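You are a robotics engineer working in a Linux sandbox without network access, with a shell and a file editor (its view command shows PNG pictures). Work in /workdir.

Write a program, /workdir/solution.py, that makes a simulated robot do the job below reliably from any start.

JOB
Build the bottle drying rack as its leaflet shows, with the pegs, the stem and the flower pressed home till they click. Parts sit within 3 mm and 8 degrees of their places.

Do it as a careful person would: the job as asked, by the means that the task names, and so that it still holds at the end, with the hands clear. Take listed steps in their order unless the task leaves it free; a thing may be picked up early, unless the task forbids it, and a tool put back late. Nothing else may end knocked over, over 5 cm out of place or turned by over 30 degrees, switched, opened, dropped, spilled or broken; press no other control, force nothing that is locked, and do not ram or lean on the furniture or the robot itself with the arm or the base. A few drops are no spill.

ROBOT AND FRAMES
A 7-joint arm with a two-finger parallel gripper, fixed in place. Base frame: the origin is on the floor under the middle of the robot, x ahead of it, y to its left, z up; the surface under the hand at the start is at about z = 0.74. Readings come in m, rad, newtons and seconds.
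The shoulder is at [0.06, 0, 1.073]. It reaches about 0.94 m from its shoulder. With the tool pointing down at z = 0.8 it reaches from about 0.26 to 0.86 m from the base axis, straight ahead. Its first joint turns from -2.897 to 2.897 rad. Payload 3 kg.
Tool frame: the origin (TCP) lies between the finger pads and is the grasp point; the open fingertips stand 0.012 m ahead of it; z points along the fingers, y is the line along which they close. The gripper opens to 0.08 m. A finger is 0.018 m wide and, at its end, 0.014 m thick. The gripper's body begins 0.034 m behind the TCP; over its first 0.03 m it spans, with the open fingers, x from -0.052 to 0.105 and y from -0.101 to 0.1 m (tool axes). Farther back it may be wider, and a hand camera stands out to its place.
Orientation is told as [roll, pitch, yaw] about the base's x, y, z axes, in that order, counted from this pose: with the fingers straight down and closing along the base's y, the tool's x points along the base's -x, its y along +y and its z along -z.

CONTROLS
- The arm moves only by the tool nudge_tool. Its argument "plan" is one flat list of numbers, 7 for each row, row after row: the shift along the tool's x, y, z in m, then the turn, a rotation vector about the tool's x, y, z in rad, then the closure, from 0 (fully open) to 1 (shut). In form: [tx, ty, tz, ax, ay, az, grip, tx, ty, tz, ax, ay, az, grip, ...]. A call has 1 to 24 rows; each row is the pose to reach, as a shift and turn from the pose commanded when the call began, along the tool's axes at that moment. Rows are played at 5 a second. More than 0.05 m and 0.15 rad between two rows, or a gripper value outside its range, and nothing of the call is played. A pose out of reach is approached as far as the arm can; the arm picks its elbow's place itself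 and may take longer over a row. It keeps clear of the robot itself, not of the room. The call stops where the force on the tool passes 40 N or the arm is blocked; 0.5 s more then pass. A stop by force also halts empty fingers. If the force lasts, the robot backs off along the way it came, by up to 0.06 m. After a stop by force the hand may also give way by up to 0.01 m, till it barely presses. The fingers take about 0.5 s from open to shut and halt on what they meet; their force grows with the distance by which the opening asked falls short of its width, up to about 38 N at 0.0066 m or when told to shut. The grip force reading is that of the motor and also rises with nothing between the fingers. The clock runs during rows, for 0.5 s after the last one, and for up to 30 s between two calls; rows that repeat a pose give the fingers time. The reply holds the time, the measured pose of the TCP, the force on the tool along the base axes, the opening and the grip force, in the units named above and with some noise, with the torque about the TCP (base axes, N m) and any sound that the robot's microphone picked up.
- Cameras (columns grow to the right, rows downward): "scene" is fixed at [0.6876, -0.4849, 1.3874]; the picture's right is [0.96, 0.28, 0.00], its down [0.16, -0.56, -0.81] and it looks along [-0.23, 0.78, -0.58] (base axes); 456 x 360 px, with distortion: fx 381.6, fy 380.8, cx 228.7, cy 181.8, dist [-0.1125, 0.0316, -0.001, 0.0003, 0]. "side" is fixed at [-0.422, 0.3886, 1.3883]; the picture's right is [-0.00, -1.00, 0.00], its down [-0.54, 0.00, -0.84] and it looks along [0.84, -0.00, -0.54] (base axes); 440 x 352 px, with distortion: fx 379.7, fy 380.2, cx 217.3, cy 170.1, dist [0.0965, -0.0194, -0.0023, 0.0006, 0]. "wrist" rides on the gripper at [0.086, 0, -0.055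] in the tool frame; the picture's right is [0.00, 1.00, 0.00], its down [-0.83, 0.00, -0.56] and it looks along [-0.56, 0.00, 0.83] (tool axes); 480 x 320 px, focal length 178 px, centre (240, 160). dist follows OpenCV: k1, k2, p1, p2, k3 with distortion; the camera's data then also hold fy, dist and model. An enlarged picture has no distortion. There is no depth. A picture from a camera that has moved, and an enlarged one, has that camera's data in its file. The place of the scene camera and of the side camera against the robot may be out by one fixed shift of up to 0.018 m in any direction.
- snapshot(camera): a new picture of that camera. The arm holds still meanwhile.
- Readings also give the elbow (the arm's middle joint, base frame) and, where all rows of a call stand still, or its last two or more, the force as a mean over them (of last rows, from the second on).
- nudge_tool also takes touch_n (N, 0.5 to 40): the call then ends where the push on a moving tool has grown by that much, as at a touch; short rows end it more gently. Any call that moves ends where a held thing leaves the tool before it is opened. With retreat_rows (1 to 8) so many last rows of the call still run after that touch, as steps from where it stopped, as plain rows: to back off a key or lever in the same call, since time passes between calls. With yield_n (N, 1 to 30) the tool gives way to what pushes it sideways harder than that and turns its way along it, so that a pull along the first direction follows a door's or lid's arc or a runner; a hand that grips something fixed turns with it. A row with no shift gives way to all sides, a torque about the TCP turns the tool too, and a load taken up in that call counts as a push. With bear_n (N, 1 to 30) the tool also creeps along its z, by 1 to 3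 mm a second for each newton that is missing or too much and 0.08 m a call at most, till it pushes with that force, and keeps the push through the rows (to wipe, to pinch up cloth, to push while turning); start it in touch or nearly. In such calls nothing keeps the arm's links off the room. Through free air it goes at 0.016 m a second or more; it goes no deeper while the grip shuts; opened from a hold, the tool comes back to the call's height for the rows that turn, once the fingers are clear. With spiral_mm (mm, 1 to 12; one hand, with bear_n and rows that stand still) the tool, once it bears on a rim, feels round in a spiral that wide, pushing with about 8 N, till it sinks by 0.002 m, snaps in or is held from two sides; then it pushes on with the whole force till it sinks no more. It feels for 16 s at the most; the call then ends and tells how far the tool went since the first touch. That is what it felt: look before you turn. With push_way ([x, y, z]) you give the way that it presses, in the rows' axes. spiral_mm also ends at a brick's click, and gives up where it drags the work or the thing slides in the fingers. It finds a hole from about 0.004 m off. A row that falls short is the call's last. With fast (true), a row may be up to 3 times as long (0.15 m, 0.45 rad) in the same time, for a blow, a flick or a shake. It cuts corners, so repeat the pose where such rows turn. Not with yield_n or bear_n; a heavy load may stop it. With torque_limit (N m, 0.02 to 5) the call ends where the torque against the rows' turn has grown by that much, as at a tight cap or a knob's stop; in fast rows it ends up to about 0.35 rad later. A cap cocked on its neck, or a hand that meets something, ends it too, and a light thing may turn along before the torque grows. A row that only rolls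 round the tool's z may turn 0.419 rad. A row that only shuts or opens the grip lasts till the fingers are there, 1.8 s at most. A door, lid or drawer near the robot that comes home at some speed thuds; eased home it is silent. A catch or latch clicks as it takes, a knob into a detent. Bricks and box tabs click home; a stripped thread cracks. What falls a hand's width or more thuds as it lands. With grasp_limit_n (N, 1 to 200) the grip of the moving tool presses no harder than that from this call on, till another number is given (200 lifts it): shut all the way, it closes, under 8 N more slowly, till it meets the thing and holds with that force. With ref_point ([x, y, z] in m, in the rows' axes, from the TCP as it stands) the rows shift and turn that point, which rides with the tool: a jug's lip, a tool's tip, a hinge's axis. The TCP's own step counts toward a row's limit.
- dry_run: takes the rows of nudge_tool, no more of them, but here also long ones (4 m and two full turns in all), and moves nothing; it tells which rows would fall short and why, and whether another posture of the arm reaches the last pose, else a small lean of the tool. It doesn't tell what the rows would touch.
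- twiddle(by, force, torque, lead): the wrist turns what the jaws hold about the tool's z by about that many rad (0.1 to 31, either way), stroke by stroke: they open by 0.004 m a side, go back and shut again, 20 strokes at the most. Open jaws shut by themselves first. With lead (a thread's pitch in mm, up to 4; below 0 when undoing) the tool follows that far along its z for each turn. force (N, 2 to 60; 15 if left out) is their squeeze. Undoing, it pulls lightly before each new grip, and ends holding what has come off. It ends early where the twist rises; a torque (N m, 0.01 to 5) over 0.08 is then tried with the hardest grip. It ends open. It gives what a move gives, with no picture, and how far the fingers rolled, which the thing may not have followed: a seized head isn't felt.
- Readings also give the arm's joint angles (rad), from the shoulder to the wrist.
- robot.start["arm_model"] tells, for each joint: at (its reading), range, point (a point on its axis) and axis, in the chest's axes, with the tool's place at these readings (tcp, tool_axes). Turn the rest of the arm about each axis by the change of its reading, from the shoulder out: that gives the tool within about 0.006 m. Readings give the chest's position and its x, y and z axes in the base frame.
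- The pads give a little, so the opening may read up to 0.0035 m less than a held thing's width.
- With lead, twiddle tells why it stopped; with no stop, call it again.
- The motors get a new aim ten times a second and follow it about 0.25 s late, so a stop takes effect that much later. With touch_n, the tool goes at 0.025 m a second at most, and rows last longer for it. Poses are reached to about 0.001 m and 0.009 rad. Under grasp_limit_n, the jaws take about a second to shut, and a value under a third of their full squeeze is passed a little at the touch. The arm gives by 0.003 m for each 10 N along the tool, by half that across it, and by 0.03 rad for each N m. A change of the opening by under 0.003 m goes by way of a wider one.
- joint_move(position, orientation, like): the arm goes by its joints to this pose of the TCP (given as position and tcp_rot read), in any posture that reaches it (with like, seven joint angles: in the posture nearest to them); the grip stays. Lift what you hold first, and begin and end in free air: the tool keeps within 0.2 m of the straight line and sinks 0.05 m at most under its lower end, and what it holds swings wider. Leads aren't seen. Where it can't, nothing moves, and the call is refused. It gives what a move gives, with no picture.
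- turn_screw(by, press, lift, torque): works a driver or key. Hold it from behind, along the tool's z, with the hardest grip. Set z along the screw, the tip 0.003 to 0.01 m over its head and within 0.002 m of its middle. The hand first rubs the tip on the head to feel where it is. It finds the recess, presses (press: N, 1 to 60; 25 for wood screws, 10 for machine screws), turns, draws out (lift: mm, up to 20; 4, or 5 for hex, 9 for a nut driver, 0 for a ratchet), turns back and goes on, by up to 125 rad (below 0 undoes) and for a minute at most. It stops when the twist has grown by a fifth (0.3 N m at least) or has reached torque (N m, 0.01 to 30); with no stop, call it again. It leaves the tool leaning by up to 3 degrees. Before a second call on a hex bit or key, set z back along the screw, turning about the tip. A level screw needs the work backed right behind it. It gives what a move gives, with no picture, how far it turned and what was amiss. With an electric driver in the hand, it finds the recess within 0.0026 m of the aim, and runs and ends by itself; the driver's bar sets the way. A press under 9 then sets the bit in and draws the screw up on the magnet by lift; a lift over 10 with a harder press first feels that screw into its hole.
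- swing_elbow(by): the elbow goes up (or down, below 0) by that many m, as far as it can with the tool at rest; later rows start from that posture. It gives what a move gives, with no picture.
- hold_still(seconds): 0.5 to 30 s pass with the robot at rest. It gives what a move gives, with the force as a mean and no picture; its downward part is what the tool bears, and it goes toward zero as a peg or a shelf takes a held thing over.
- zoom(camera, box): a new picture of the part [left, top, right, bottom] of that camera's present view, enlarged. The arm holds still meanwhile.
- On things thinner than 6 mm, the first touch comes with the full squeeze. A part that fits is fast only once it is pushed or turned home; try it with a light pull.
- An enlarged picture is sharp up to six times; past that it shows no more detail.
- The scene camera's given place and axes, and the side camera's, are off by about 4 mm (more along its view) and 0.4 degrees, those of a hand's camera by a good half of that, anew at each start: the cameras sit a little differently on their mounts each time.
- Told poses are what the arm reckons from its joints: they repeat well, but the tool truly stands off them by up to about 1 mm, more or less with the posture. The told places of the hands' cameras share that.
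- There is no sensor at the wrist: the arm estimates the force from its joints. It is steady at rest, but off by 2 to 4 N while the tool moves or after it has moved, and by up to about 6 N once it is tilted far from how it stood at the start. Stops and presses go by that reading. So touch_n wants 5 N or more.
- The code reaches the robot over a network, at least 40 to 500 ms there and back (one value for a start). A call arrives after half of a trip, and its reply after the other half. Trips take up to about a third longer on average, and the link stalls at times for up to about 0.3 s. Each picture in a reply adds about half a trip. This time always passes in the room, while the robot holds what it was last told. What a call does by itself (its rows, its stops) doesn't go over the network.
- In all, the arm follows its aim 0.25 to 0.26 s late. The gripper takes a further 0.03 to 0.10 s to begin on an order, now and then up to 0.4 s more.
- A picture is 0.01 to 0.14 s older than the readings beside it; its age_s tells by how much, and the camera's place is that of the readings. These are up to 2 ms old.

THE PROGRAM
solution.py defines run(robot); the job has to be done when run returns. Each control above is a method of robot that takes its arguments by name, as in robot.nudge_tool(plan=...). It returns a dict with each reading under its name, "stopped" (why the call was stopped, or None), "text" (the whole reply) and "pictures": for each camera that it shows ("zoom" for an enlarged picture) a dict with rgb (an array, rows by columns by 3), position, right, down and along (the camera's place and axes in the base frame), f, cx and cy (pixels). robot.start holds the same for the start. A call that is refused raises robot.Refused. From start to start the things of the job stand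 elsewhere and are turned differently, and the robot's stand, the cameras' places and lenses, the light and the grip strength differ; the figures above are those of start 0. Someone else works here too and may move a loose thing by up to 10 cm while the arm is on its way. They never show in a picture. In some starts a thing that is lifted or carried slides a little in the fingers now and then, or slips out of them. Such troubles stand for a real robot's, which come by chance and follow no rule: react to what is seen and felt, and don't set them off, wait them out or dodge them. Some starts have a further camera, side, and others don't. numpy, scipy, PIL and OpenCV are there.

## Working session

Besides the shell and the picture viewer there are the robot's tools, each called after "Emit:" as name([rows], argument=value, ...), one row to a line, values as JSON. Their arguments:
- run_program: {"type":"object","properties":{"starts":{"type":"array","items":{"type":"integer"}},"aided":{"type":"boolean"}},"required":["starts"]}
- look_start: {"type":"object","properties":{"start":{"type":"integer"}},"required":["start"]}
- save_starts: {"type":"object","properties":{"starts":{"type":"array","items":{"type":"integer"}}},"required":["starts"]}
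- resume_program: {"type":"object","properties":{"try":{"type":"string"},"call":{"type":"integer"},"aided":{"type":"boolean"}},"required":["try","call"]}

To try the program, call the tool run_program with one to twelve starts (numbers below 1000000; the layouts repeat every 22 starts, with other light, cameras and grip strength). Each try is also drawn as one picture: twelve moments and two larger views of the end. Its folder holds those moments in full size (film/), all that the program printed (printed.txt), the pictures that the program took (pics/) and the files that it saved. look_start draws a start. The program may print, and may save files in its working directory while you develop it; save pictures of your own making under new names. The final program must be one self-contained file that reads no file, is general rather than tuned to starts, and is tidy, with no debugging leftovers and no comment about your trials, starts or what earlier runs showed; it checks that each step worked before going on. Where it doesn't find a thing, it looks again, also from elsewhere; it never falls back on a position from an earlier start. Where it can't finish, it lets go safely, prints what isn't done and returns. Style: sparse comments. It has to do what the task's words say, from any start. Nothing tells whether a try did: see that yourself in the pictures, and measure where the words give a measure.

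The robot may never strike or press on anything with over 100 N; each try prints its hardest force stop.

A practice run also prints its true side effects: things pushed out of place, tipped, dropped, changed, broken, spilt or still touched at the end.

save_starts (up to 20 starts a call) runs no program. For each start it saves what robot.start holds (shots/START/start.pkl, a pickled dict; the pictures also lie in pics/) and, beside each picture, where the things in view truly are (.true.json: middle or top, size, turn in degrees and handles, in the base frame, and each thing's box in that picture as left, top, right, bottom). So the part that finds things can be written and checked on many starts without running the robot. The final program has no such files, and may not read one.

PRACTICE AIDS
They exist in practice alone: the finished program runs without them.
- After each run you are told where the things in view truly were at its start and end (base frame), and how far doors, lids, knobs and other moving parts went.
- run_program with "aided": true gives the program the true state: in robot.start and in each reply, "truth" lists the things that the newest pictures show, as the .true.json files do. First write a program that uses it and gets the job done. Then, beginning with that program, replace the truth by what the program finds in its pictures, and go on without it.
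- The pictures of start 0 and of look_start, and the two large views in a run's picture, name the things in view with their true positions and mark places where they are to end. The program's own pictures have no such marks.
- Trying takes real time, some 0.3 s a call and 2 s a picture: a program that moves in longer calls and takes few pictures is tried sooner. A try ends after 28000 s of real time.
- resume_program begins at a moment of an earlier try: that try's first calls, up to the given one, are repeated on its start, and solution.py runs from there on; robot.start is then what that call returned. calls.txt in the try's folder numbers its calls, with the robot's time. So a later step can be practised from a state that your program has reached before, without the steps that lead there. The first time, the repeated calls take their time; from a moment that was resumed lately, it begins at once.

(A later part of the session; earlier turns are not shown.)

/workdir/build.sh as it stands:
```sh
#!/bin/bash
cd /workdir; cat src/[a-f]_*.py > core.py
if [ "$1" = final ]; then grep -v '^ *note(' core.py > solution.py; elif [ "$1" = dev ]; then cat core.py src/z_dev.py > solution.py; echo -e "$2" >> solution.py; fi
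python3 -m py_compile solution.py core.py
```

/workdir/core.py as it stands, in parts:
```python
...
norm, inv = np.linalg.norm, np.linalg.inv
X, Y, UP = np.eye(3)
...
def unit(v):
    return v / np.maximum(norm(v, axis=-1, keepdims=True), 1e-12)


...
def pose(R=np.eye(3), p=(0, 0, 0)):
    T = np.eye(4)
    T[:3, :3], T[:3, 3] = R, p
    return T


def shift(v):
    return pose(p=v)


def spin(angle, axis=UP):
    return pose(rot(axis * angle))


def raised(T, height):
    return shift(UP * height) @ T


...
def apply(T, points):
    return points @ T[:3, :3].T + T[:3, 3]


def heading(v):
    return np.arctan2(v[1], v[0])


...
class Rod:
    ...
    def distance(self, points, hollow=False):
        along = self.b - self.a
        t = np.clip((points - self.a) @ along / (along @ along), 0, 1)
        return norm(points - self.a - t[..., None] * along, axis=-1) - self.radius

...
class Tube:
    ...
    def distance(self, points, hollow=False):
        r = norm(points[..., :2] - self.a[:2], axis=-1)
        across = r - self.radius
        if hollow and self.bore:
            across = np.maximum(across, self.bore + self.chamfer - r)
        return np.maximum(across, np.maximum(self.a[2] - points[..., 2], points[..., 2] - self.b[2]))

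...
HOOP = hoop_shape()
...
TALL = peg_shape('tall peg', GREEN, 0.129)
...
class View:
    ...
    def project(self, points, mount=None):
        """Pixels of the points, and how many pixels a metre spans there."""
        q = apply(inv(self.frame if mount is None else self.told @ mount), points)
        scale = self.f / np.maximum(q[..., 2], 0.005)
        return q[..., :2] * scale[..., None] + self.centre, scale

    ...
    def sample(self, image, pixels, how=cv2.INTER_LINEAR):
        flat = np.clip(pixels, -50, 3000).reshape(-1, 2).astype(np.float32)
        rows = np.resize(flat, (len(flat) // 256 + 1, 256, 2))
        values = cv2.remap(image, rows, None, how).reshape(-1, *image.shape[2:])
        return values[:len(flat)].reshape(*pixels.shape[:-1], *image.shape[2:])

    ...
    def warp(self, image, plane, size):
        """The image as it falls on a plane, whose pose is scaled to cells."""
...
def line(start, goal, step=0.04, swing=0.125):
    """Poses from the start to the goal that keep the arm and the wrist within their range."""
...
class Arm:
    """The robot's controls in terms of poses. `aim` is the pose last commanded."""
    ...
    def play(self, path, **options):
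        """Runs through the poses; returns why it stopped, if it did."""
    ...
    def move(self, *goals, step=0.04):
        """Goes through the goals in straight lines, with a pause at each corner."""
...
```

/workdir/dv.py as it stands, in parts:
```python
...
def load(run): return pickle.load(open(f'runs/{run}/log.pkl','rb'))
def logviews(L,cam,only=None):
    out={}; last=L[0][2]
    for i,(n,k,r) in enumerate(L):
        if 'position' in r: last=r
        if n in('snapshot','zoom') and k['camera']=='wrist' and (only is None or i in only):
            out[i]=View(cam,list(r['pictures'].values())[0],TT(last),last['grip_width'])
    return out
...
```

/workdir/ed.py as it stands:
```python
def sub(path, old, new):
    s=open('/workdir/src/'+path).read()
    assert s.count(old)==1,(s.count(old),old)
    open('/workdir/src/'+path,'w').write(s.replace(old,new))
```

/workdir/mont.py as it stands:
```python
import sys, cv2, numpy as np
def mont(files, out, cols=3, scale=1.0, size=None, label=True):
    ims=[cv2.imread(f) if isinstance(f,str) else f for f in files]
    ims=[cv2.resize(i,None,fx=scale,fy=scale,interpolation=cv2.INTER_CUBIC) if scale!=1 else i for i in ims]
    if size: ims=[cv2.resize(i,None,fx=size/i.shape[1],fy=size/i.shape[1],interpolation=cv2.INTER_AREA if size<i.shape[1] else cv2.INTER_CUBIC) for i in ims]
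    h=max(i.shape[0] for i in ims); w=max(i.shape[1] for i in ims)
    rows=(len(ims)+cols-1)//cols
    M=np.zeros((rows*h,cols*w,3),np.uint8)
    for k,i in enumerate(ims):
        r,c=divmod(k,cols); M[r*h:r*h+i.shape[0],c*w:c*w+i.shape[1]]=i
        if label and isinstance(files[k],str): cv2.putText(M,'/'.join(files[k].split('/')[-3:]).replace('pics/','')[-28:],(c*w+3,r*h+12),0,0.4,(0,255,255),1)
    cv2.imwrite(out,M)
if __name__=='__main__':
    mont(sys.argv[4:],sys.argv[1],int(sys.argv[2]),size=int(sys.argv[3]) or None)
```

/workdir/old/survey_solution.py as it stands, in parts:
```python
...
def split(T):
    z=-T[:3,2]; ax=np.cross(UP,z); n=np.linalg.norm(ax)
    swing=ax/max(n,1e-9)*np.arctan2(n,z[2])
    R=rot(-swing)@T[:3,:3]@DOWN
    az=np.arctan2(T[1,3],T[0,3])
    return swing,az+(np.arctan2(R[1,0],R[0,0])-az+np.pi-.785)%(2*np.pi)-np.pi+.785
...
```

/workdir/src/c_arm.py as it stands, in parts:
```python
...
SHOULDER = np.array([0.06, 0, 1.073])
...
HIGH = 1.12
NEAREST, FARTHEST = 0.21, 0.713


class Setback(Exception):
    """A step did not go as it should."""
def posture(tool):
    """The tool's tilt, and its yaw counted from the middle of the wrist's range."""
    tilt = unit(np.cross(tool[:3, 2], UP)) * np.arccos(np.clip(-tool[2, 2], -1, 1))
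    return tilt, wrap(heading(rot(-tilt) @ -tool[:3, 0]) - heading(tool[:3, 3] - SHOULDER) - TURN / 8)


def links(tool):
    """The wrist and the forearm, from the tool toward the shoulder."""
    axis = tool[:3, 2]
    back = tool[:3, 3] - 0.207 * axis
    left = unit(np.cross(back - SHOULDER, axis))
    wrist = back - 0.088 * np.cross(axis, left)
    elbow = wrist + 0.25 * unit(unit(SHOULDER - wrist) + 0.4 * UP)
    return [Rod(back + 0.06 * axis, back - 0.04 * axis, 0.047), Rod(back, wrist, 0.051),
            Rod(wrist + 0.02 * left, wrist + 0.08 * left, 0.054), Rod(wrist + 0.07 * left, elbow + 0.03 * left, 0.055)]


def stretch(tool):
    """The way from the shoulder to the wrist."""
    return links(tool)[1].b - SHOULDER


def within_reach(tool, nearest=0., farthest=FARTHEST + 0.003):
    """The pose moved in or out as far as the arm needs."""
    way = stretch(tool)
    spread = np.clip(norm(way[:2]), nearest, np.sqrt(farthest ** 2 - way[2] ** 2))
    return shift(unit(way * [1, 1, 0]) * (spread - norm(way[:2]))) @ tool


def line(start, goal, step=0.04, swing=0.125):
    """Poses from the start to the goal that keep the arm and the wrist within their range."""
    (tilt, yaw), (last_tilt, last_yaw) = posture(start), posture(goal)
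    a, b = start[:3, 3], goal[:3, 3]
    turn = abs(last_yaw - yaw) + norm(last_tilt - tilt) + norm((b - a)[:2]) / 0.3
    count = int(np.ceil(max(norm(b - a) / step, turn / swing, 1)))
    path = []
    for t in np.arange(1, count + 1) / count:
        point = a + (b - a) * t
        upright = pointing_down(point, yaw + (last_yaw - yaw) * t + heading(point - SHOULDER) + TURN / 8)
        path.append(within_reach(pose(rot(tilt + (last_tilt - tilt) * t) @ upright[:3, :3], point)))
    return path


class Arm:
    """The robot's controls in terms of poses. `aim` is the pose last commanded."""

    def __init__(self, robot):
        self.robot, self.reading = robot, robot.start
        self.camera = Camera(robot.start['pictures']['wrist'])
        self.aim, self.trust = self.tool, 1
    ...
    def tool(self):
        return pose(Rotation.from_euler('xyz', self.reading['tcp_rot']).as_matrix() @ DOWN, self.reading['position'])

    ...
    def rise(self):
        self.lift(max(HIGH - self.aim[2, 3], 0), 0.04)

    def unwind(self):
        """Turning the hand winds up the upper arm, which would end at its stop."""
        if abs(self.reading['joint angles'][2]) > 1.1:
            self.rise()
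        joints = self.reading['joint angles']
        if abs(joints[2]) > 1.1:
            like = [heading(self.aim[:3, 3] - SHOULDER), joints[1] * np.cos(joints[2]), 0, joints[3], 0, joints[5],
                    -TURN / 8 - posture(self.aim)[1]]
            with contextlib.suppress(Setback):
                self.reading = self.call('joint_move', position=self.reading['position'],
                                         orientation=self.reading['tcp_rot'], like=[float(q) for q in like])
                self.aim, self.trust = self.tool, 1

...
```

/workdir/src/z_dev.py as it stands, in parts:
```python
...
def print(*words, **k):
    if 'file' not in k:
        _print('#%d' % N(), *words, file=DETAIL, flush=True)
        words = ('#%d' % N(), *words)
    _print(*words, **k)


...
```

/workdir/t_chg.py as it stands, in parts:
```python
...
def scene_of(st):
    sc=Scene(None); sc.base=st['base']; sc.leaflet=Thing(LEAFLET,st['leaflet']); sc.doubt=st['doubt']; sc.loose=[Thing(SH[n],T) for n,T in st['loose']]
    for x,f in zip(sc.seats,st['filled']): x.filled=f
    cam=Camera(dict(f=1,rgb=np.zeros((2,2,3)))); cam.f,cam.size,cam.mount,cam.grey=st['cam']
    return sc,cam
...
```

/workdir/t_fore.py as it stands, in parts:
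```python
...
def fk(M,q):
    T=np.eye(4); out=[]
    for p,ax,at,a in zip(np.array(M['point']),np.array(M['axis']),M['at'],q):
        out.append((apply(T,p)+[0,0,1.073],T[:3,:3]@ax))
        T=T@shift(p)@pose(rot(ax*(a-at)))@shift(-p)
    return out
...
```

```bash
cd /workdir && python3 - <<'EOF'
from dv import *
import collections
R=collections.defaultdict(list)
for d in sorted(glob.glob('runs/02[89]*')):
    L=load(d[5:]); rows=[]
    for i in range(2,len(L)):
        (n0,k0,r0),(n,k,r)=L[i-1],L[i]
        if n=='nudge_tool' and n0=='nudge_tool' and len(k)==1 and not r['stopped']:
            g=np.reshape(k['plan'],(-1,7)); a=(1-g[-1,6])*80; a0=(1-k0['plan'][-1])*80
            if len(g)<=5: rows.append((round(a0,1),round(a,1),round(r0['grip_width']*1e3,1),r['t']-r0['t']-.2*len(g),len(g),r['grip_width']*1e3))
    base=np.quantile([x[3] for x in rows],.15)
    for a0,a,w,e,n,w1 in rows:
        if a0==a and a>0: R[a,a,w,n].append((e-base,w1))
        elif a in (10,18,14): R[a0,a,round(w*2)/2,n].append((e-base,w1))
for k in sorted(R): v=np.array(R[k]); print([float(x) for x in k],len(v),'extra %.2f'%np.median(v[:,0]),'w %.1f..%.1f'%(v[:,1].min(),v[:,1].max()))
EOF
```

```text
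[0.0, 10.0, 0.0, 1.0] 1 extra 0.19 w 9.9..9.9
[0.0, 10.0, 6.5, 1.0] 51 extra 0.50 w 9.0..10.5
[0.0, 10.0, 7.0, 1.0] 29 extra 0.59 w 9.4..10.1
[10.0, 10.0, 9.0, 2.0] 2 extra 0.15 w 9.9..10.1
[10.0, 10.0, 9.1, 2.0] 1 extra 0.00 w 10.1..10.1
[10.0, 10.0, 9.2, 2.0] 6 extra 0.05 w 9.9..10.6
[10.0, 10.0, 9.3, 2.0] 6 extra -0.00 w 10.1..10.2
[10.0, 10.0, 9.4, 2.0] 13 extra 0.00 w 10.1..10.4
[10.0, 10.0, 9.5, 2.0] 16 extra 0.00 w 10.1..10.3
[10.0, 10.0, 9.6, 2.0] 9 extra 0.00 w 10.2..10.6
[10.0, 10.0, 9.7, 2.0] 8 extra 0.00 w 10.3..10.5
[10.0, 10.0, 9.8, 2.0] 4 extra 0.10 w 10.2..10.4
[10.0, 10.0, 9.9, 2.0] 7 extra 0.09 w 10.3..10.6
[10.0, 10.0, 9.9, 3.0] 2 extra 0.09 w 9.9..9.9
[10.0, 10.0, 9.9, 5.0] 1 extra 0.09 w 9.9..9.9
[10.0, 10.0, 10.0, 2.0] 2 extra 0.20 w 10.6..10.6
[10.0, 10.0, 10.1, 2.0] 1 extra 0.10 w 10.3..10.3
[10.0, 10.0, 10.2, 2.0] 2 extra 0.65 w 8.7..10.4
[10.0, 10.0, 10.3, 2.0] 1 extra 0.50 w 9.2..9.2
[10.0, 10.0, 10.4, 2.0] 6 extra 0.55 w 10.2..18.5
[10.0, 10.0, 10.5, 2.0] 4 extra 0.60 w 9.0..10.5
[10.0, 18.0, 8.5, 3.0] 1 extra 0.10 w 17.7..17.7
[10.0, 18.0, 9.0, 3.0] 2 extra 0.00 w 18.0..18.1
[10.0, 18.0, 10.0, 3.0] 32 extra 0.00 w 17.9..18.4
[10.0, 18.0, 10.5, 3.0] 52 extra 0.05 w 17.5..18.5
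[10.0, 18.0, 18.5, 3.0] 1 extra 0.00 w 18.4..18.4
[14.0, 10.0, 13.5, 1.0] 3 extra 0.50 w 9.1..9.4
[14.0, 10.0, 14.0, 1.0] 2 extra 0.10 w 10.2..10.2
[14.0, 10.0, 14.5, 1.0] 2 extra 0.25 w 10.3..10.4
[14.0, 14.0, 14.4, 2.0] 1 extra 0.00 w 14.4..14.4
[18.0, 10.0, 18.5, 1.0] 1 extra 0.00 w 10.4..10.4
[18.0, 18.0, 18.1, 5.0] 1 extra 0.00 w 18.1..18.1
[18.0, 18.0, 18.2, 5.0] 1 extra -0.00 w 18.2..18.2
[18.0, 18.0, 18.3, 4.0] 1 extra 0.10 w 18.3..18.3
[21.6, 21.6, 21.0, 5.0] 1 extra -0.00 w 21.0..21.0
[21.6, 21.6, 21.1, 5.0] 1 extra 0.10 w 21.1..21.1
[21.6, 21.6, 21.2, 5.0] 2 extra 0.00 w 21.2..21.2
[21.6, 21.6, 21.5, 5.0] 2 extra 0.00 w 21.5..21.5
[22.0, 22.0, 22.1, 5.0] 1 extra 0.10 w 22.1..22.1
[22.0, 22.0, 22.2, 5.0] 4 extra 0.05 w 22.2..22.2
[22.0, 22.0, 22.3, 5.0] 3 extra 0.09 w 22.3..22.3
[22.4, 22.4, 22.2, 5.0] 1 extra 0.00 w 22.2..22.2
[22.4, 22.4, 22.3, 5.0] 21 extra 0.00 w 22.3..22.3
[22.4, 22.4, 22.4, 5.0] 10 extra 0.00 w 22.4..22.4
[22.4, 22.4, 22.5, 5.0] 21 extra 0.00 w 22.5..22.5
[22.4, 22.4, 22.6, 5.0] 20 extra 0.00 w 22.6..22.6
[22.4, 22.4, 22.7, 5.0] 5 extra 0.00 w 22.7..22.7
[22.4, 22.4, 22.8, 5.0] 6 extra 0.05 w 22.8..22.8
[26.0, 26.0, 26.3, 2.0] 1 extra -0.10 w 26.3..26.3
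[26.0, 26.0, 26.4, 4.0] 1 extra 0.00 w 26.4..26.4
[26.0, 26.0, 26.5, 4.0] 1 extra 0.09 w 26.5..26.5
[26.0, 26.0, 26.5, 5.0] 1 extra 0.00 w 26.5..26.5
[27.7, 27.7, 27.6, 1.0] 1 extra -0.00 w 27.6..27.6
[27.7, 27.7, 27.6, 2.0] 1 extra 0.10 w 27.6..27.6
[28.3, 28.3, 28.3, 1.0] 1 extra 0.00 w 28.3..28.3
[28.3, 28.3, 28.3, 2.0] 1 extra 0.10 w 28.3..28.3
[30.4, 30.4, 30.4, 5.0] 1 extra -0.00 w 30.4..30.4
[30.4, 30.4, 30.6, 1.0] 1 extra 0.00 w 30.6..30.6
[30.4, 30.4, 30.6, 2.0] 1 extra 0.00 w 30.6..30.6
[30.4, 30.4, 30.6, 4.0] 1 extra -0.00 w 30.6..30.6
[30.4, 30.4, 30.7, 2.0] 1 extra 0.10 w 30.7..30.7
[30.4, 30.4, 30.7, 3.0] 2 extra 0.15 w 30.7..30.7
[30.4, 30.4, 30.7, 4.0] 1 extra 0.00 w 30.7..30.7
[31.0, 31.0, 30.6, 5.0] 1 extra 0.09 w 30.6..30.6
[31.0, 31.0, 30.7, 5.0] 3 extra 0.10 w 30.7..30.7
[31.0, 31.0, 30.8, 5.0] 1 extra 0.00 w 30.8..30.8
[31.0, 31.0, 30.9, 5.0] 1 extra 0.00 w 30.9..30.9
[31.0, 31.0, 31.0, 5.0] 1 extra 0.10 w 31.0..31.0
[31.0, 31.0, 31.1, 5.0] 1 extra -0.00 w 31.1..31.1
[31.0, 31.0, 31.2, 5.0] 1 extra 0.10 w 31.2..31.2
[31.0, 31.0, 31.3, 5.0] 3 extra 0.00 w 31.3..31.3
[31.0, 31.0, 31.5, 5.0] 2 extra 0.10 w 31.5..31.5
[35.0, 35.0, 34.7, 5.0] 1 extra 0.20 w 34.7..34.7
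[35.0, 35.0, 34.8, 5.0] 1 extra 0.00 w 34.8..34.8
[35.0, 35.0, 34.9, 5.0] 2 extra 0.00 w 34.9..34.9
[35.0, 35.0, 35.0, 5.0] 2 extra 0.00 w 35.0..35.0
[35.0, 35.0, 35.1, 5.0] 8 extra 0.00 w 35.1..35.1
[35.0, 35.0, 35.2, 1.0] 1 extra 0.00 w 35.2..35.2
[35.0, 35.0, 35.2, 2.0] 1 extra 0.00 w 35.2..35.2
[35.0, 35.0, 35.2, 5.0] 7 extra 0.00 w 35.2..35.2
[35.0, 35.0, 35.3, 5.0] 5 extra 0.00 w 35.3..35.3
[35.0, 35.0, 35.4, 1.0] 1 extra -0.00 w 35.4..35.4
[35.0, 35.0, 35.4, 5.0] 1 extra 0.00 w 35.4..35.4
[37.0, 37.0, 37.0, 5.0] 1 extra -0.00 w 37.0..37.0
[37.0, 37.0, 37.1, 1.0] 1 extra 0.00 w 37.1..37.1
[37.0, 37.0, 37.2, 1.0] 1 extra 0.10 w 37.2..37.2
[37.0, 37.0, 37.2, 2.0] 1 extra 0.00 w 37.2..37.2
[37.0, 37.0, 37.3, 2.0] 1 extra 0.10 w 37.3..37.3
[37.0, 37.0, 37.3, 4.0] 1 extra 0.20 w 37.3..37.3
[50.0, 50.0, 49.5, 3.0] 1 extra -0.00 w 49.5..49.5
[50.0, 50.0, 49.5, 5.0] 1 extra 0.10 w 49.5..49.5
[50.0, 50.0, 49.9, 1.0] 1 extra 0.10 w 49.9..49.9
[50.0, 50.0, 49.9, 3.0] 4 extra 0.00 w 49.9..49.9
[50.0, 50.0, 49.9, 5.0] 4 extra 0.00 w 49.9..49.9
[50.0, 50.0, 50.0, 3.0] 2 extra 0.00 w 50.0..50.0
[50.0, 50.0, 50.0, 5.0] 3 extra 0.10 w 50.0..50.0
[50.0, 50.0, 50.1, 3.0] 3 extra 0.10 w 50.1..50.1
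[50.0, 50.0, 50.1, 4.0] 2 extra -0.00 w 50.1..50.1
[50.0, 50.0, 50.1, 5.0] 3 extra 0.00 w 50.1..50.1
[50.0, 50.0, 50.2, 3.0] 1 extra -0.00 w 50.2..50.2
[50.0, 50.0, 50.2, 5.0] 1 extra -0.00 w 50.2..50.2
[50.0, 50.0, 50.3, 3.0] 1 extra 0.10 w 50.3..50.3
[50.0, 50.0, 50.3, 5.0] 1 extra 0.00 w 50.3..50.3
[50.0, 50.0, 50.4, 3.0] 1 extra -0.00 w 50.4..50.4
[50.0, 50.0, 50.4, 5.0] 1 extra 0.00 w 50.4..50.4
[58.0, 58.0, 57.5, 1.0] 1 extra -0.01 w 57.7..57.7
[58.0, 58.0, 57.7, 2.0] 1 extra 0.39 w 57.7..57.7
[58.0, 58.0, 57.7, 5.0] 1 extra -0.01 w 57.7..57.7
[58.0, 58.0, 58.0, 5.0] 1 extra 0.10 w 58.0..58.0
[58.0, 58.0, 58.2, 1.0] 1 extra -0.00 w 58.2..58.2
[58.0, 58.0, 58.2, 4.0] 1 extra 0.00 w 58.2..58.2
[58.0, 58.0, 58.2, 5.0] 1 extra 0.00 w 58.2..58.2
[58.0, 58.0, 58.3, 2.0] 1 extra 0.00 w 58.3..58.3
[58.0, 58.0, 58.3, 4.0] 1 extra 0.00 w 58.3..58.3
[58.0, 58.0, 58.4, 3.0] 1 extra 0.00 w 58.4..58.4
[58.0, 58.0, 58.4, 5.0] 2 extra 0.09 w 58.4..58.4
[59.9, 59.9, 60.0, 1.0] 2 extra -0.05 w 60.0..60.0
[59.9, 59.9, 60.0, 3.0] 1 extra 0.00 w 60.0..60.0
[60.0, 60.0, 59.8, 1.0] 1 extra 0.00 w 59.8..59.8
[60.0, 60.0, 59.8, 3.0] 2 extra 0.00 w 59.8..59.8
[60.1, 60.1, 60.0, 1.0] 1 extra 0.10 w 60.0..60.0
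[60.1, 60.1, 60.0, 3.0] 1 extra 0.00 w 60.0..60.0
[60.1, 60.1, 60.2, 1.0] 1 extra 0.00 w 60.2..60.2
[60.1, 60.1, 60.2, 2.0] 1 extra 0.10 w 60.2..60.2
[60.3, 60.3, 60.2, 1.0] 1 extra 0.10 w 60.2..60.2
[60.3, 60.3, 60.2, 3.0] 1 extra 0.10 w 60.2..60.2
[64.0, 64.0, 63.6, 5.0] 2 extra 0.20 w 63.6..63.6
[64.0, 64.0, 63.7, 5.0] 1 extra -0.00 w 63.7..63.7
[64.0, 64.0, 64.0, 5.0] 2 extra 0.10 w 64.0..64.0
[64.0, 64.0, 64.2, 5.0] 3 extra 0.00 w 64.2..64.2
[64.0, 64.0, 64.3, 5.0] 2 extra 0.05 w 64.3..64.3
[64.0, 64.0, 64.4, 5.0] 2 extra -0.05 w 64.4..64.4
[64.0, 64.0, 64.5, 5.0] 1 extra 0.00 w 64.5..64.5
[64.0, 64.0, 64.6, 5.0] 1 extra 0.00 w 64.6..64.6
[67.5, 67.5, 67.4, 3.0] 2 extra 0.09 w 67.4..67.4
[67.5, 67.5, 67.6, 1.0] 1 extra 0.09 w 67.6..67.6
[67.5, 67.5, 67.6, 2.0] 1 extra -0.01 w 67.6..67.6
[67.5, 67.5, 67.6, 3.0] 2 extra 0.04 w 67.6..67.6
[67.7, 67.7, 67.6, 2.0] 1 extra 0.09 w 67.6..67.6
[67.7, 67.7, 67.6, 3.0] 2 extra 0.04 w 67.6..67.6
[78.0, 78.0, 77.5, 2.0] 1 extra 0.00 w 77.5..77.5
[78.0, 78.0, 78.0, 1.0] 1 extra 0.20 w 78.0..78.0
[78.0, 78.0, 78.0, 2.0] 1 extra 0.20 w 78.0..78.0
[78.0, 78.0, 78.3, 3.0] 1 extra 0.09 w 78.3..78.3
[78.0, 78.0, 78.5, 1.0] 1 extra 0.10 w 78.5..78.5
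[80.0, 80.0, 78.0, 2.0] 1 extra 0.80 w 78.0..78.0
[80.0, 80.0, 78.1, 1.0] 6 extra 0.05 w 78.1..78.1
[80.0, 80.0, 78.1, 2.0] 6 extra -0.10 w 78.1..78.1
[80.0, 80.0, 78.1, 3.0] 2 extra -0.25 w 78.1..78.1
[80.0, 80.0, 79.9, 1.0] 2 extra 0.05 w 79.9..79.9
[80.0, 80.0, 79.9, 2.0] 2 extra 0.05 w 79.9..79.9
[80.0, 80.0, 79.9, 4.0] 4 extra 0.05 w 79.9..79.9
[80.0, 80.0, 80.0, 1.0] 2 extra 0.10 w 80.0..80.0
[80.0, 80.0, 80.0, 2.0] 9 extra 0.00 w 80.0..80.0
[80.0, 80.0, 80.0, 4.0] 11 extra 0.00 w 80.0..80.0
[80.0, 80.0, 80.0, 5.0] 2 extra 0.00 w 80.0..80.0
[80.0, 80.0, 80.1, 2.0] 3 extra 0.00 w 80.1..80.1
[80.0, 80.0, 80.1, 3.0] 1 extra 0.00 w 80.1..80.1
[80.0, 80.0, 80.1, 4.0] 3 extra 0.00 w 80.1..80.1
```

```bash
cd /workdir && cp core.py solution.py && cat >> solution.py <<'EOF'


def run(robot):
    robot_start = dict(robot.start, pictures={'wrist': dict(f=1, rgb=np.zeros((2, 2, 3)))})
    class R:
        start, Refused = robot_start, robot.Refused
        def __getattr__(self, n): return getattr(robot, n)
    arm = Arm(R())
    up = arm.aim
    def do(path, opening):
        t = arm.reading['t']; arm.opening = opening; arm.play(path)
        return '%.1f->%.1f (%.1fs)' % (opening * 1e3, arm.width * 1e3, arm.reading['t'] - t - 0.2 * len(path))
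    def tilts():
        return [t['tilt'] for t in sorted((t for t in arm.reading['truth'] if 'hoop' in t['name'] and t['centre'][2] > .79), key=lambda t: -t['centre'][0])]
    tw = line(up, up @ spin(-0.165))
    for name, f in (('same', lambda w: 0.01), ('meas', lambda w: w), ('meas+.4', lambda w: w + 0.0004), ('meas-.2', lambda w: w - 0.0002)):
        for rep in range(2):
            a = do([up], 0.018); b = do([up], 0.01)
            c = do(tw, f(arm.width)); d = do(line(arm.aim, up) + [up], 0.018)
            print(name, b, c, tilts())
    for rep in range(2):
        do([up], 0.018); c = do([up] * 4 + tw, 0.01); d = do(line(arm.aim, up) + [up], 0.018)
        print('one call from 18', c, tilts())
    for rep in range(2):
        do([up], 0.0); c = do([up] * 4 + tw, 0.01); d = do(line(arm.aim, up) + [up], 0.015)
        print('one call from 0', c, d, tilts())
    up = raised(up, 0.05); arm.move(up); tw = line(up, up @ spin(-0.165))
    for rep in range(2):
        a = do([up], 0.018); b = do([up], 0.01); c = do(tw, 0.01); d = do([up, up], 0.01); e = do([up, up], 0.0105); f = do([up, up], 0.012)
        print('air', b, c, d, e, f)
EOF
```

```text
(no output)
```

Emit:
resume_program(try="029_start88", call=104, aided=true)

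```text
start 88: the program ran to its end; ended at 294 s after 57 calls; force stops 0; side effects: none; picture: runs/031_start88/film.png
truly, at the start (base frame, m): drying rack base middle [0.496, 0.293, 0.756], turned 32.0 degrees; plate hoop middle [0.124, 0.552, 0.782], turned -45.0 degrees; plate hoop middle [0.155, 0.52, 0.782], turned -45.0 degrees; plate hoop middle [0.187, 0.489, 0.782], turned -45.0 degrees; plate hoop middle [0.219, 0.457, 0.782], turned -45.0 degrees; plate hoop middle [0.251, 0.425, 0.782], turned -45.0 degrees; wide branch ring middle [0.418, 0.692, 0.757], turned 147.0 degrees; narrow branch ring middle [0.311, 0.809, 0.757], turned -140.0 degrees; spacer sleeve middle [0.408, 0.454, 0.76], turned 73.0 degrees; spoon pot middle [0.795, 0.102, 0.784], turned -21.0 degrees; short bottle peg middle [0.582, 0.08, 0.788], turned -45.0 degrees; short bottle peg middle [0.695, -0.033, 0.788], turned -45.0 degrees; short bottle peg middle [0.709, 0.094, 0.788], turned -45.0 degrees; tall bottle peg middle [0.639, 0.023, 0.811], turned -45.0 degrees; tall bottle peg middle [0.653, 0.151, 0.811], turned -45.0 degrees; tall bottle peg middle [0.766, 0.037, 0.811], turned -45.0 degrees
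truly, at the end (base frame, m): drying rack base middle [0.496, 0.293, 0.756], turned 32.0 degrees; plate hoop middle [0.124, 0.552, 0.782], turned -45.0 degrees; plate hoop middle [0.156, 0.52, 0.782], turned -45.0 degrees; plate hoop middle [0.458, 0.213, 0.797], turned 33.0 degrees; plate hoop middle [0.487, 0.231, 0.797], turned 32.0 degrees; plate hoop middle [0.509, 0.245, 0.797], turned 33.0 degrees; wide branch ring middle [0.418, 0.692, 0.757], turned 147.0 degrees; narrow branch ring middle [0.311, 0.809, 0.757], turned -140.0 degrees; spacer sleeve middle [0.408, 0.454, 0.76], turned 73.0 degrees; spoon pot middle [0.795, 0.102, 0.784], turned -21.0 degrees; short bottle peg middle [0.582, 0.08, 0.788], turned -45.0 degrees; short bottle peg middle [0.695, -0.033, 0.788], turned -45.0 degrees; short bottle peg middle [0.709, 0.094, 0.788], turned -45.0 degrees; tall bottle peg middle [0.639, 0.023, 0.811], turned -45.0 degrees; tall bottle peg middle [0.653, 0.151, 0.811], turned -45.0 degrees; tall bottle peg middle [0.766, 0.037, 0.811], turned -45.0 degrees
same 10.0->10.4 (0.9s) 10.0->10.4 (1.5s) [1, 8, 0]
same 10.0->10.5 (1.0s) 10.0->9.9 (1.4s) [1, 8, 1]
meas 10.0->10.4 (1.1s) 10.4->10.6 (0.8s) [1, 8, 0]
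meas 10.0->9.2 (0.9s) 9.2->10.4 (0.8s) [1, 8, 5]
meas+.4 10.0->10.2 (1.0s) 10.6->10.6 (1.0s) [1, 8, 0]
meas+.4 10.0->9.1 (1.0s) 9.5->10.4 (0.8s) [1, 8, 0]
meas-.2 10.0->10.2 (0.9s) 10.0->10.4 (1.5s) [1, 8, 0]
meas-.2 10.0->10.4 (1.0s) 10.2->12.6 (1.5s) [1, 8, 0]
one call from 18 10.0->18.3 (2.1s) [1, 8, 0]
one call from 18 10.0->25.1 (1.3s) [1, 8, 1]
one call from 0 10.0->10.5 (0.8s) 15.0->15.5 (0.8s) [1, 8, 1]
one call from 0 10.0->10.4 (0.8s) 15.0->15.4 (1.0s) [1, 8, 1]
air 10.0->10.4 (1.1s) 10.0->10.4 (0.8s) 10.0->10.4 (0.8s) 10.5->10.4 (0.9s) 12.0->12.3 (0.8s)
air 10.0->10.4 (1.1s) 10.0->10.4 (0.8s) 10.0->10.4 (0.8s) 10.5->10.4 (0.8s) 12.0->12.3 (1.4s)
```

```bash
cd /workdir && cp -r src old/src_029 && python3 - <<'EOF'
from ed import sub
sub('c_arm.py','''NEAREST, FARTHEST = 0.21, 0.713
''','''NEAREST, FARTHEST = 0.21, 0.713
UPPER_ARM, FOREARM = 0.3266, 0.3928
WRIST_RANGE = Tube(-0.262, -0.152, 0.172)
''')
sub('c_arm.py','''def links(tool):
    """The wrist and the forearm, from the tool toward the shoulder."""
    axis = tool[:3, 2]
    back = tool[:3, 3] - 0.207 * axis
    left = unit(np.cross(back - SHOULDER, axis))
    wrist = back - 0.088 * np.cross(axis, left)
    elbow = wrist + 0.25 * unit(unit(SHOULDER - wrist) + 0.4 * UP)
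    return [Rod(back + 0.06 * axis, back - 0.04 * axis, 0.047), Rod(back, wrist, 0.051),
            Rod(wrist + 0.02 * left, wrist + 0.08 * left, 0.054), Rod(wrist + 0.07 * left, elbow + 0.03 * left, 0.055)]


def stretch(tool):
    """The way from the shoulder to the wrist."""
    return links(tool)[1].b - SHOULDER
''','''def stretch(tool):
    """The way from the shoulder to the wrist."""
    axis = tool[:3, 2]
    back = tool[:3, 3] - 0.207 * axis - SHOULDER
    return back - 0.088 * unit(back - axis * (back @ axis))


def forearm(tool):
    """Its direction from the wrist while the elbow is up, and how far the wrist is bent."""
    way = stretch(tool)
    span = min(norm(way), FARTHEST)
    angle = np.arccos((span ** 2 + FOREARM ** 2 - UPPER_ARM ** 2) / (2 * span * FOREARM)) + 0.21
    angle += np.arctan2(-way[2], norm(way[:2]))
    inward = -unit(way * [1, 1, 0])
    return inward * np.cos(angle) + UP * np.sin(angle), np.arctan2(-tool[2, 2], -tool[:3, 2] @ inward) - angle


def links(tool):
    """The wrist and the forearm, from the tool toward the shoulder."""
    axis, (up, bend) = tool[:3, 2], forearm(tool)
    back = tool[:3, 3] - 0.207 * axis
    out = unit(axis * (up @ axis) - up) * np.sign(bend)
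    wrist, left = back - 0.088 * out, np.cross(out, axis)
    return [Rod(back + 0.06 * axis, back - 0.04 * axis, 0.047), Rod(back, wrist, 0.051),
            Rod(wrist + 0.02 * left, wrist + 0.08 * left, 0.054),
            Rod(wrist + 0.07 * left, wrist + 0.25 * up + 0.03 * left, 0.055)]


def wrist_room(tool, points):
    """The gap that is left whichever way the wrist stands."""
    return WRIST_RANGE.distance(apply(inv(tool), points)).min(initial=1)
''')
sub('c_arm.py','''    def unwind(self):
        """Turning the hand winds up the upper arm, which would end at its stop."""
        if abs(self.reading['joint angles'][2]) > 1.1:
            self.rise()
        joints = self.reading['joint angles']
        if abs(joints[2]) > 1.1:''','''    def unwind(self, limit=1.1):
        """Turning the hand winds up the upper arm, which swings the elbow aside."""
        if abs(self.reading['joint angles'][2]) > limit:
            self.rise()
        joints = self.reading['joint angles']
        if abs(joints[2]) > limit:''')
EOF
./build.sh && cat > t_fore2.py <<'EOF'
from t_fore import *
E=[]
for d in sorted(glob.glob('runs/02[89]*')):
    L=load(d[5:]); M=L[0][2]['arm_model']
    for i,(n,k,r) in enumerate(L):
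        if 'position' in r and r['position'][2]<.9:
            T=TT(r); F=fk(M,r['joint angles']); R=links(T)
            w=unit(F[5][0]-SHOULDER); lat=unit(np.cross(UP,w)); e=F[3][0]-SHOULDER; e=unit(e-w*(e@w))
            E.append((norm(F[5][0]+.08*F[5][1]-R[2].b),norm(stretch(T))-norm(F[5][0]-SHOULDER),np.arcsin(e@lat),norm(posture(T)[0]),r['joint angles'][2],r['joint angles'][4],r['joint angles'][5],forearm(T)[1],int(d.split('start')[1]),i))
E=np.array(E); np.set_printoptions(precision=3)
print(np.quantile(abs(E[:,:3]),[.5,.9,.99],axis=0))
for lo,hi in ((-1,.1),(.1,.2),(.2,.3),(.3,.4),(.4,.6),(.6,2)):
    m=(E[:,7]>=lo)&(E[:,7]<hi); m2=m&(abs(E[:,4])<.2); print(lo,hi,m.sum(),np.quantile(E[m,0],[.5,.9,1]),m2.sum(),np.quantile(E[m2,0],[.5,.9,1]) if m2.any() else '')
print(E[(E[:,8]==90)&(E[:,9]==153)])
EOF
python3 t_fore2.py
```

```text
[[0.015 0.001 0.08 ]
 [0.045 0.007 0.293]
 [0.128 0.032 0.727]]
-1 0.1 57 [0.102 0.228 0.232] 24 [0.039 0.163 0.193]
0.1 0.2 87 [0.028 0.077 0.138] 31 [0.017 0.033 0.037]
0.2 0.3 216 [0.014 0.062 0.178] 52 [0.007 0.018 0.023]
0.3 0.4 524 [0.015 0.042 0.089] 114 [0.003 0.01  0.022]
0.4 0.6 1018 [0.013 0.042 0.089] 340 [0.003 0.01  0.017]
0.6 2 763 [0.015 0.033 0.077] 271 [0.005 0.01  0.02 ]
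[[  0.023  -0.01   -0.113   0.705   0.126  -0.897   0.272   0.13   90.    153.   ]]
```

```bash
cd /workdir && cat > t_tray.py <<'EOF'
from t_chg import *
run='029_start92'; L=load(run); S=pickle.load(open(f'runs/{run}/states.pkl','rb')); sc,cam=scene_of(S[min(S)][1])
V=logviews(L,cam,range(353,440))
h=sorted([t for t in sc.loose if t.shape is HOOP],key=lambda t:t.pose[1,3])[0]; p=[t for t in sc.loose if t.shape is TALL][0]
print(h.pose[:3,3],p.pose[:3,3])
rows=[]
for th in (h,p):
    vs=[v for v in V.values() if (v.sample(v.clear,v.project(th.pose[None,:3,3])[0])>.99).all() and v.project(th.pose[None,:3,3])[1]>450]
    print(len(vs)); ims=[]
    for z in (.746,.750,.754,.758,.762):
        P=shift([*th.pose[:2,3],z])@spin(heading(th.pose[:3,0]))@shift([-.06,-.06,0])@pose(np.diag([.0004,.0004,1]))
        im=sum(v.warp(v.rgb*v.clear[...,None],P,(300,300)) for v in vs)/np.maximum(sum(v.warp(v.clear,P,(300,300)) for v in vs),.1)[...,None]
        im=np.uint8(np.clip((im[...,::-1]-60)*1.6,0,255)).copy()
        for k in range(0,300,25): cv2.line(im,(k,0),(k,6),(0,0,255)); cv2.line(im,(0,k),(6,k),(0,0,255))
        ims.append(im)
    rows.append(np.hstack(ims))
cv2.imwrite('v/a.png',np.vstack(rows))
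EOF
python3 t_tray.py
```

```text
[0.3701 0.1078 0.744 ] [ 0.4662 -0.5641  0.7461]
10
0Traceback (most recent call last):
  File "/workdir/t_tray.py", line 17, in <module>
    cv2.imwrite('v/a.png',np.vstack(rows))
                          ~~~~~~~~~^^^^^^
    return _nx.concatenate(arrs, 0, dtype=dtype, casting=casting)
           ~~~~~~~~~~~~~~~^^^^^^^^^^^^^^^^^^^^^^^^^^^^^^^^^^^^^^^
ValueError: all the input arrays must have same number of dimensions, but the array at index 0 has 3 dimension(s) and the array at index 1 has 2 dimension(s)
```

View /workdir/v/a.png

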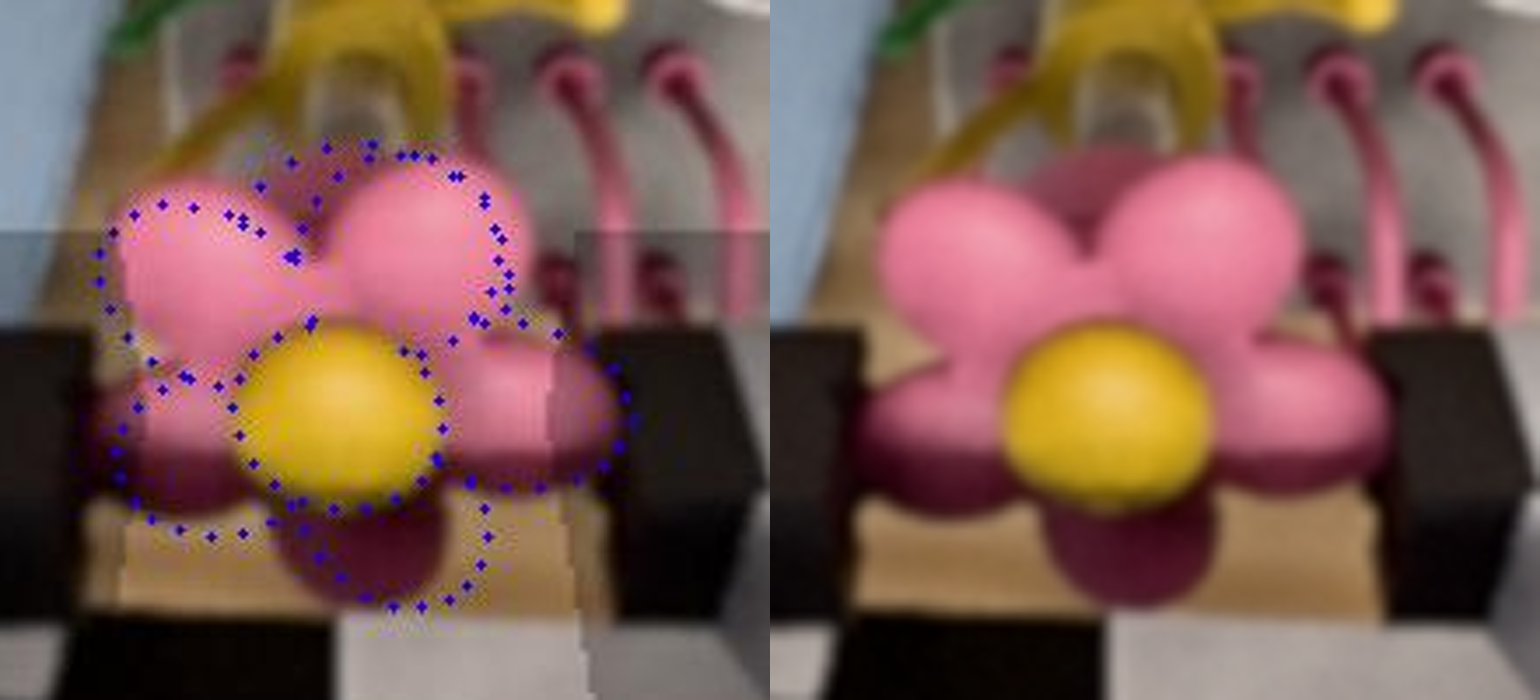

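```bash
cd /workdir && sed -i 's/\[1\]>450/[1]>350/; s/(.746,.750,.754,.758,.762)/(.752,.758,.764,.770)/' t_tray.py && python3 t_tray.py
```

```text
[0.3701 0.1078 0.744 ] [ 0.4662 -0.5641  0.7461]
14
10
```

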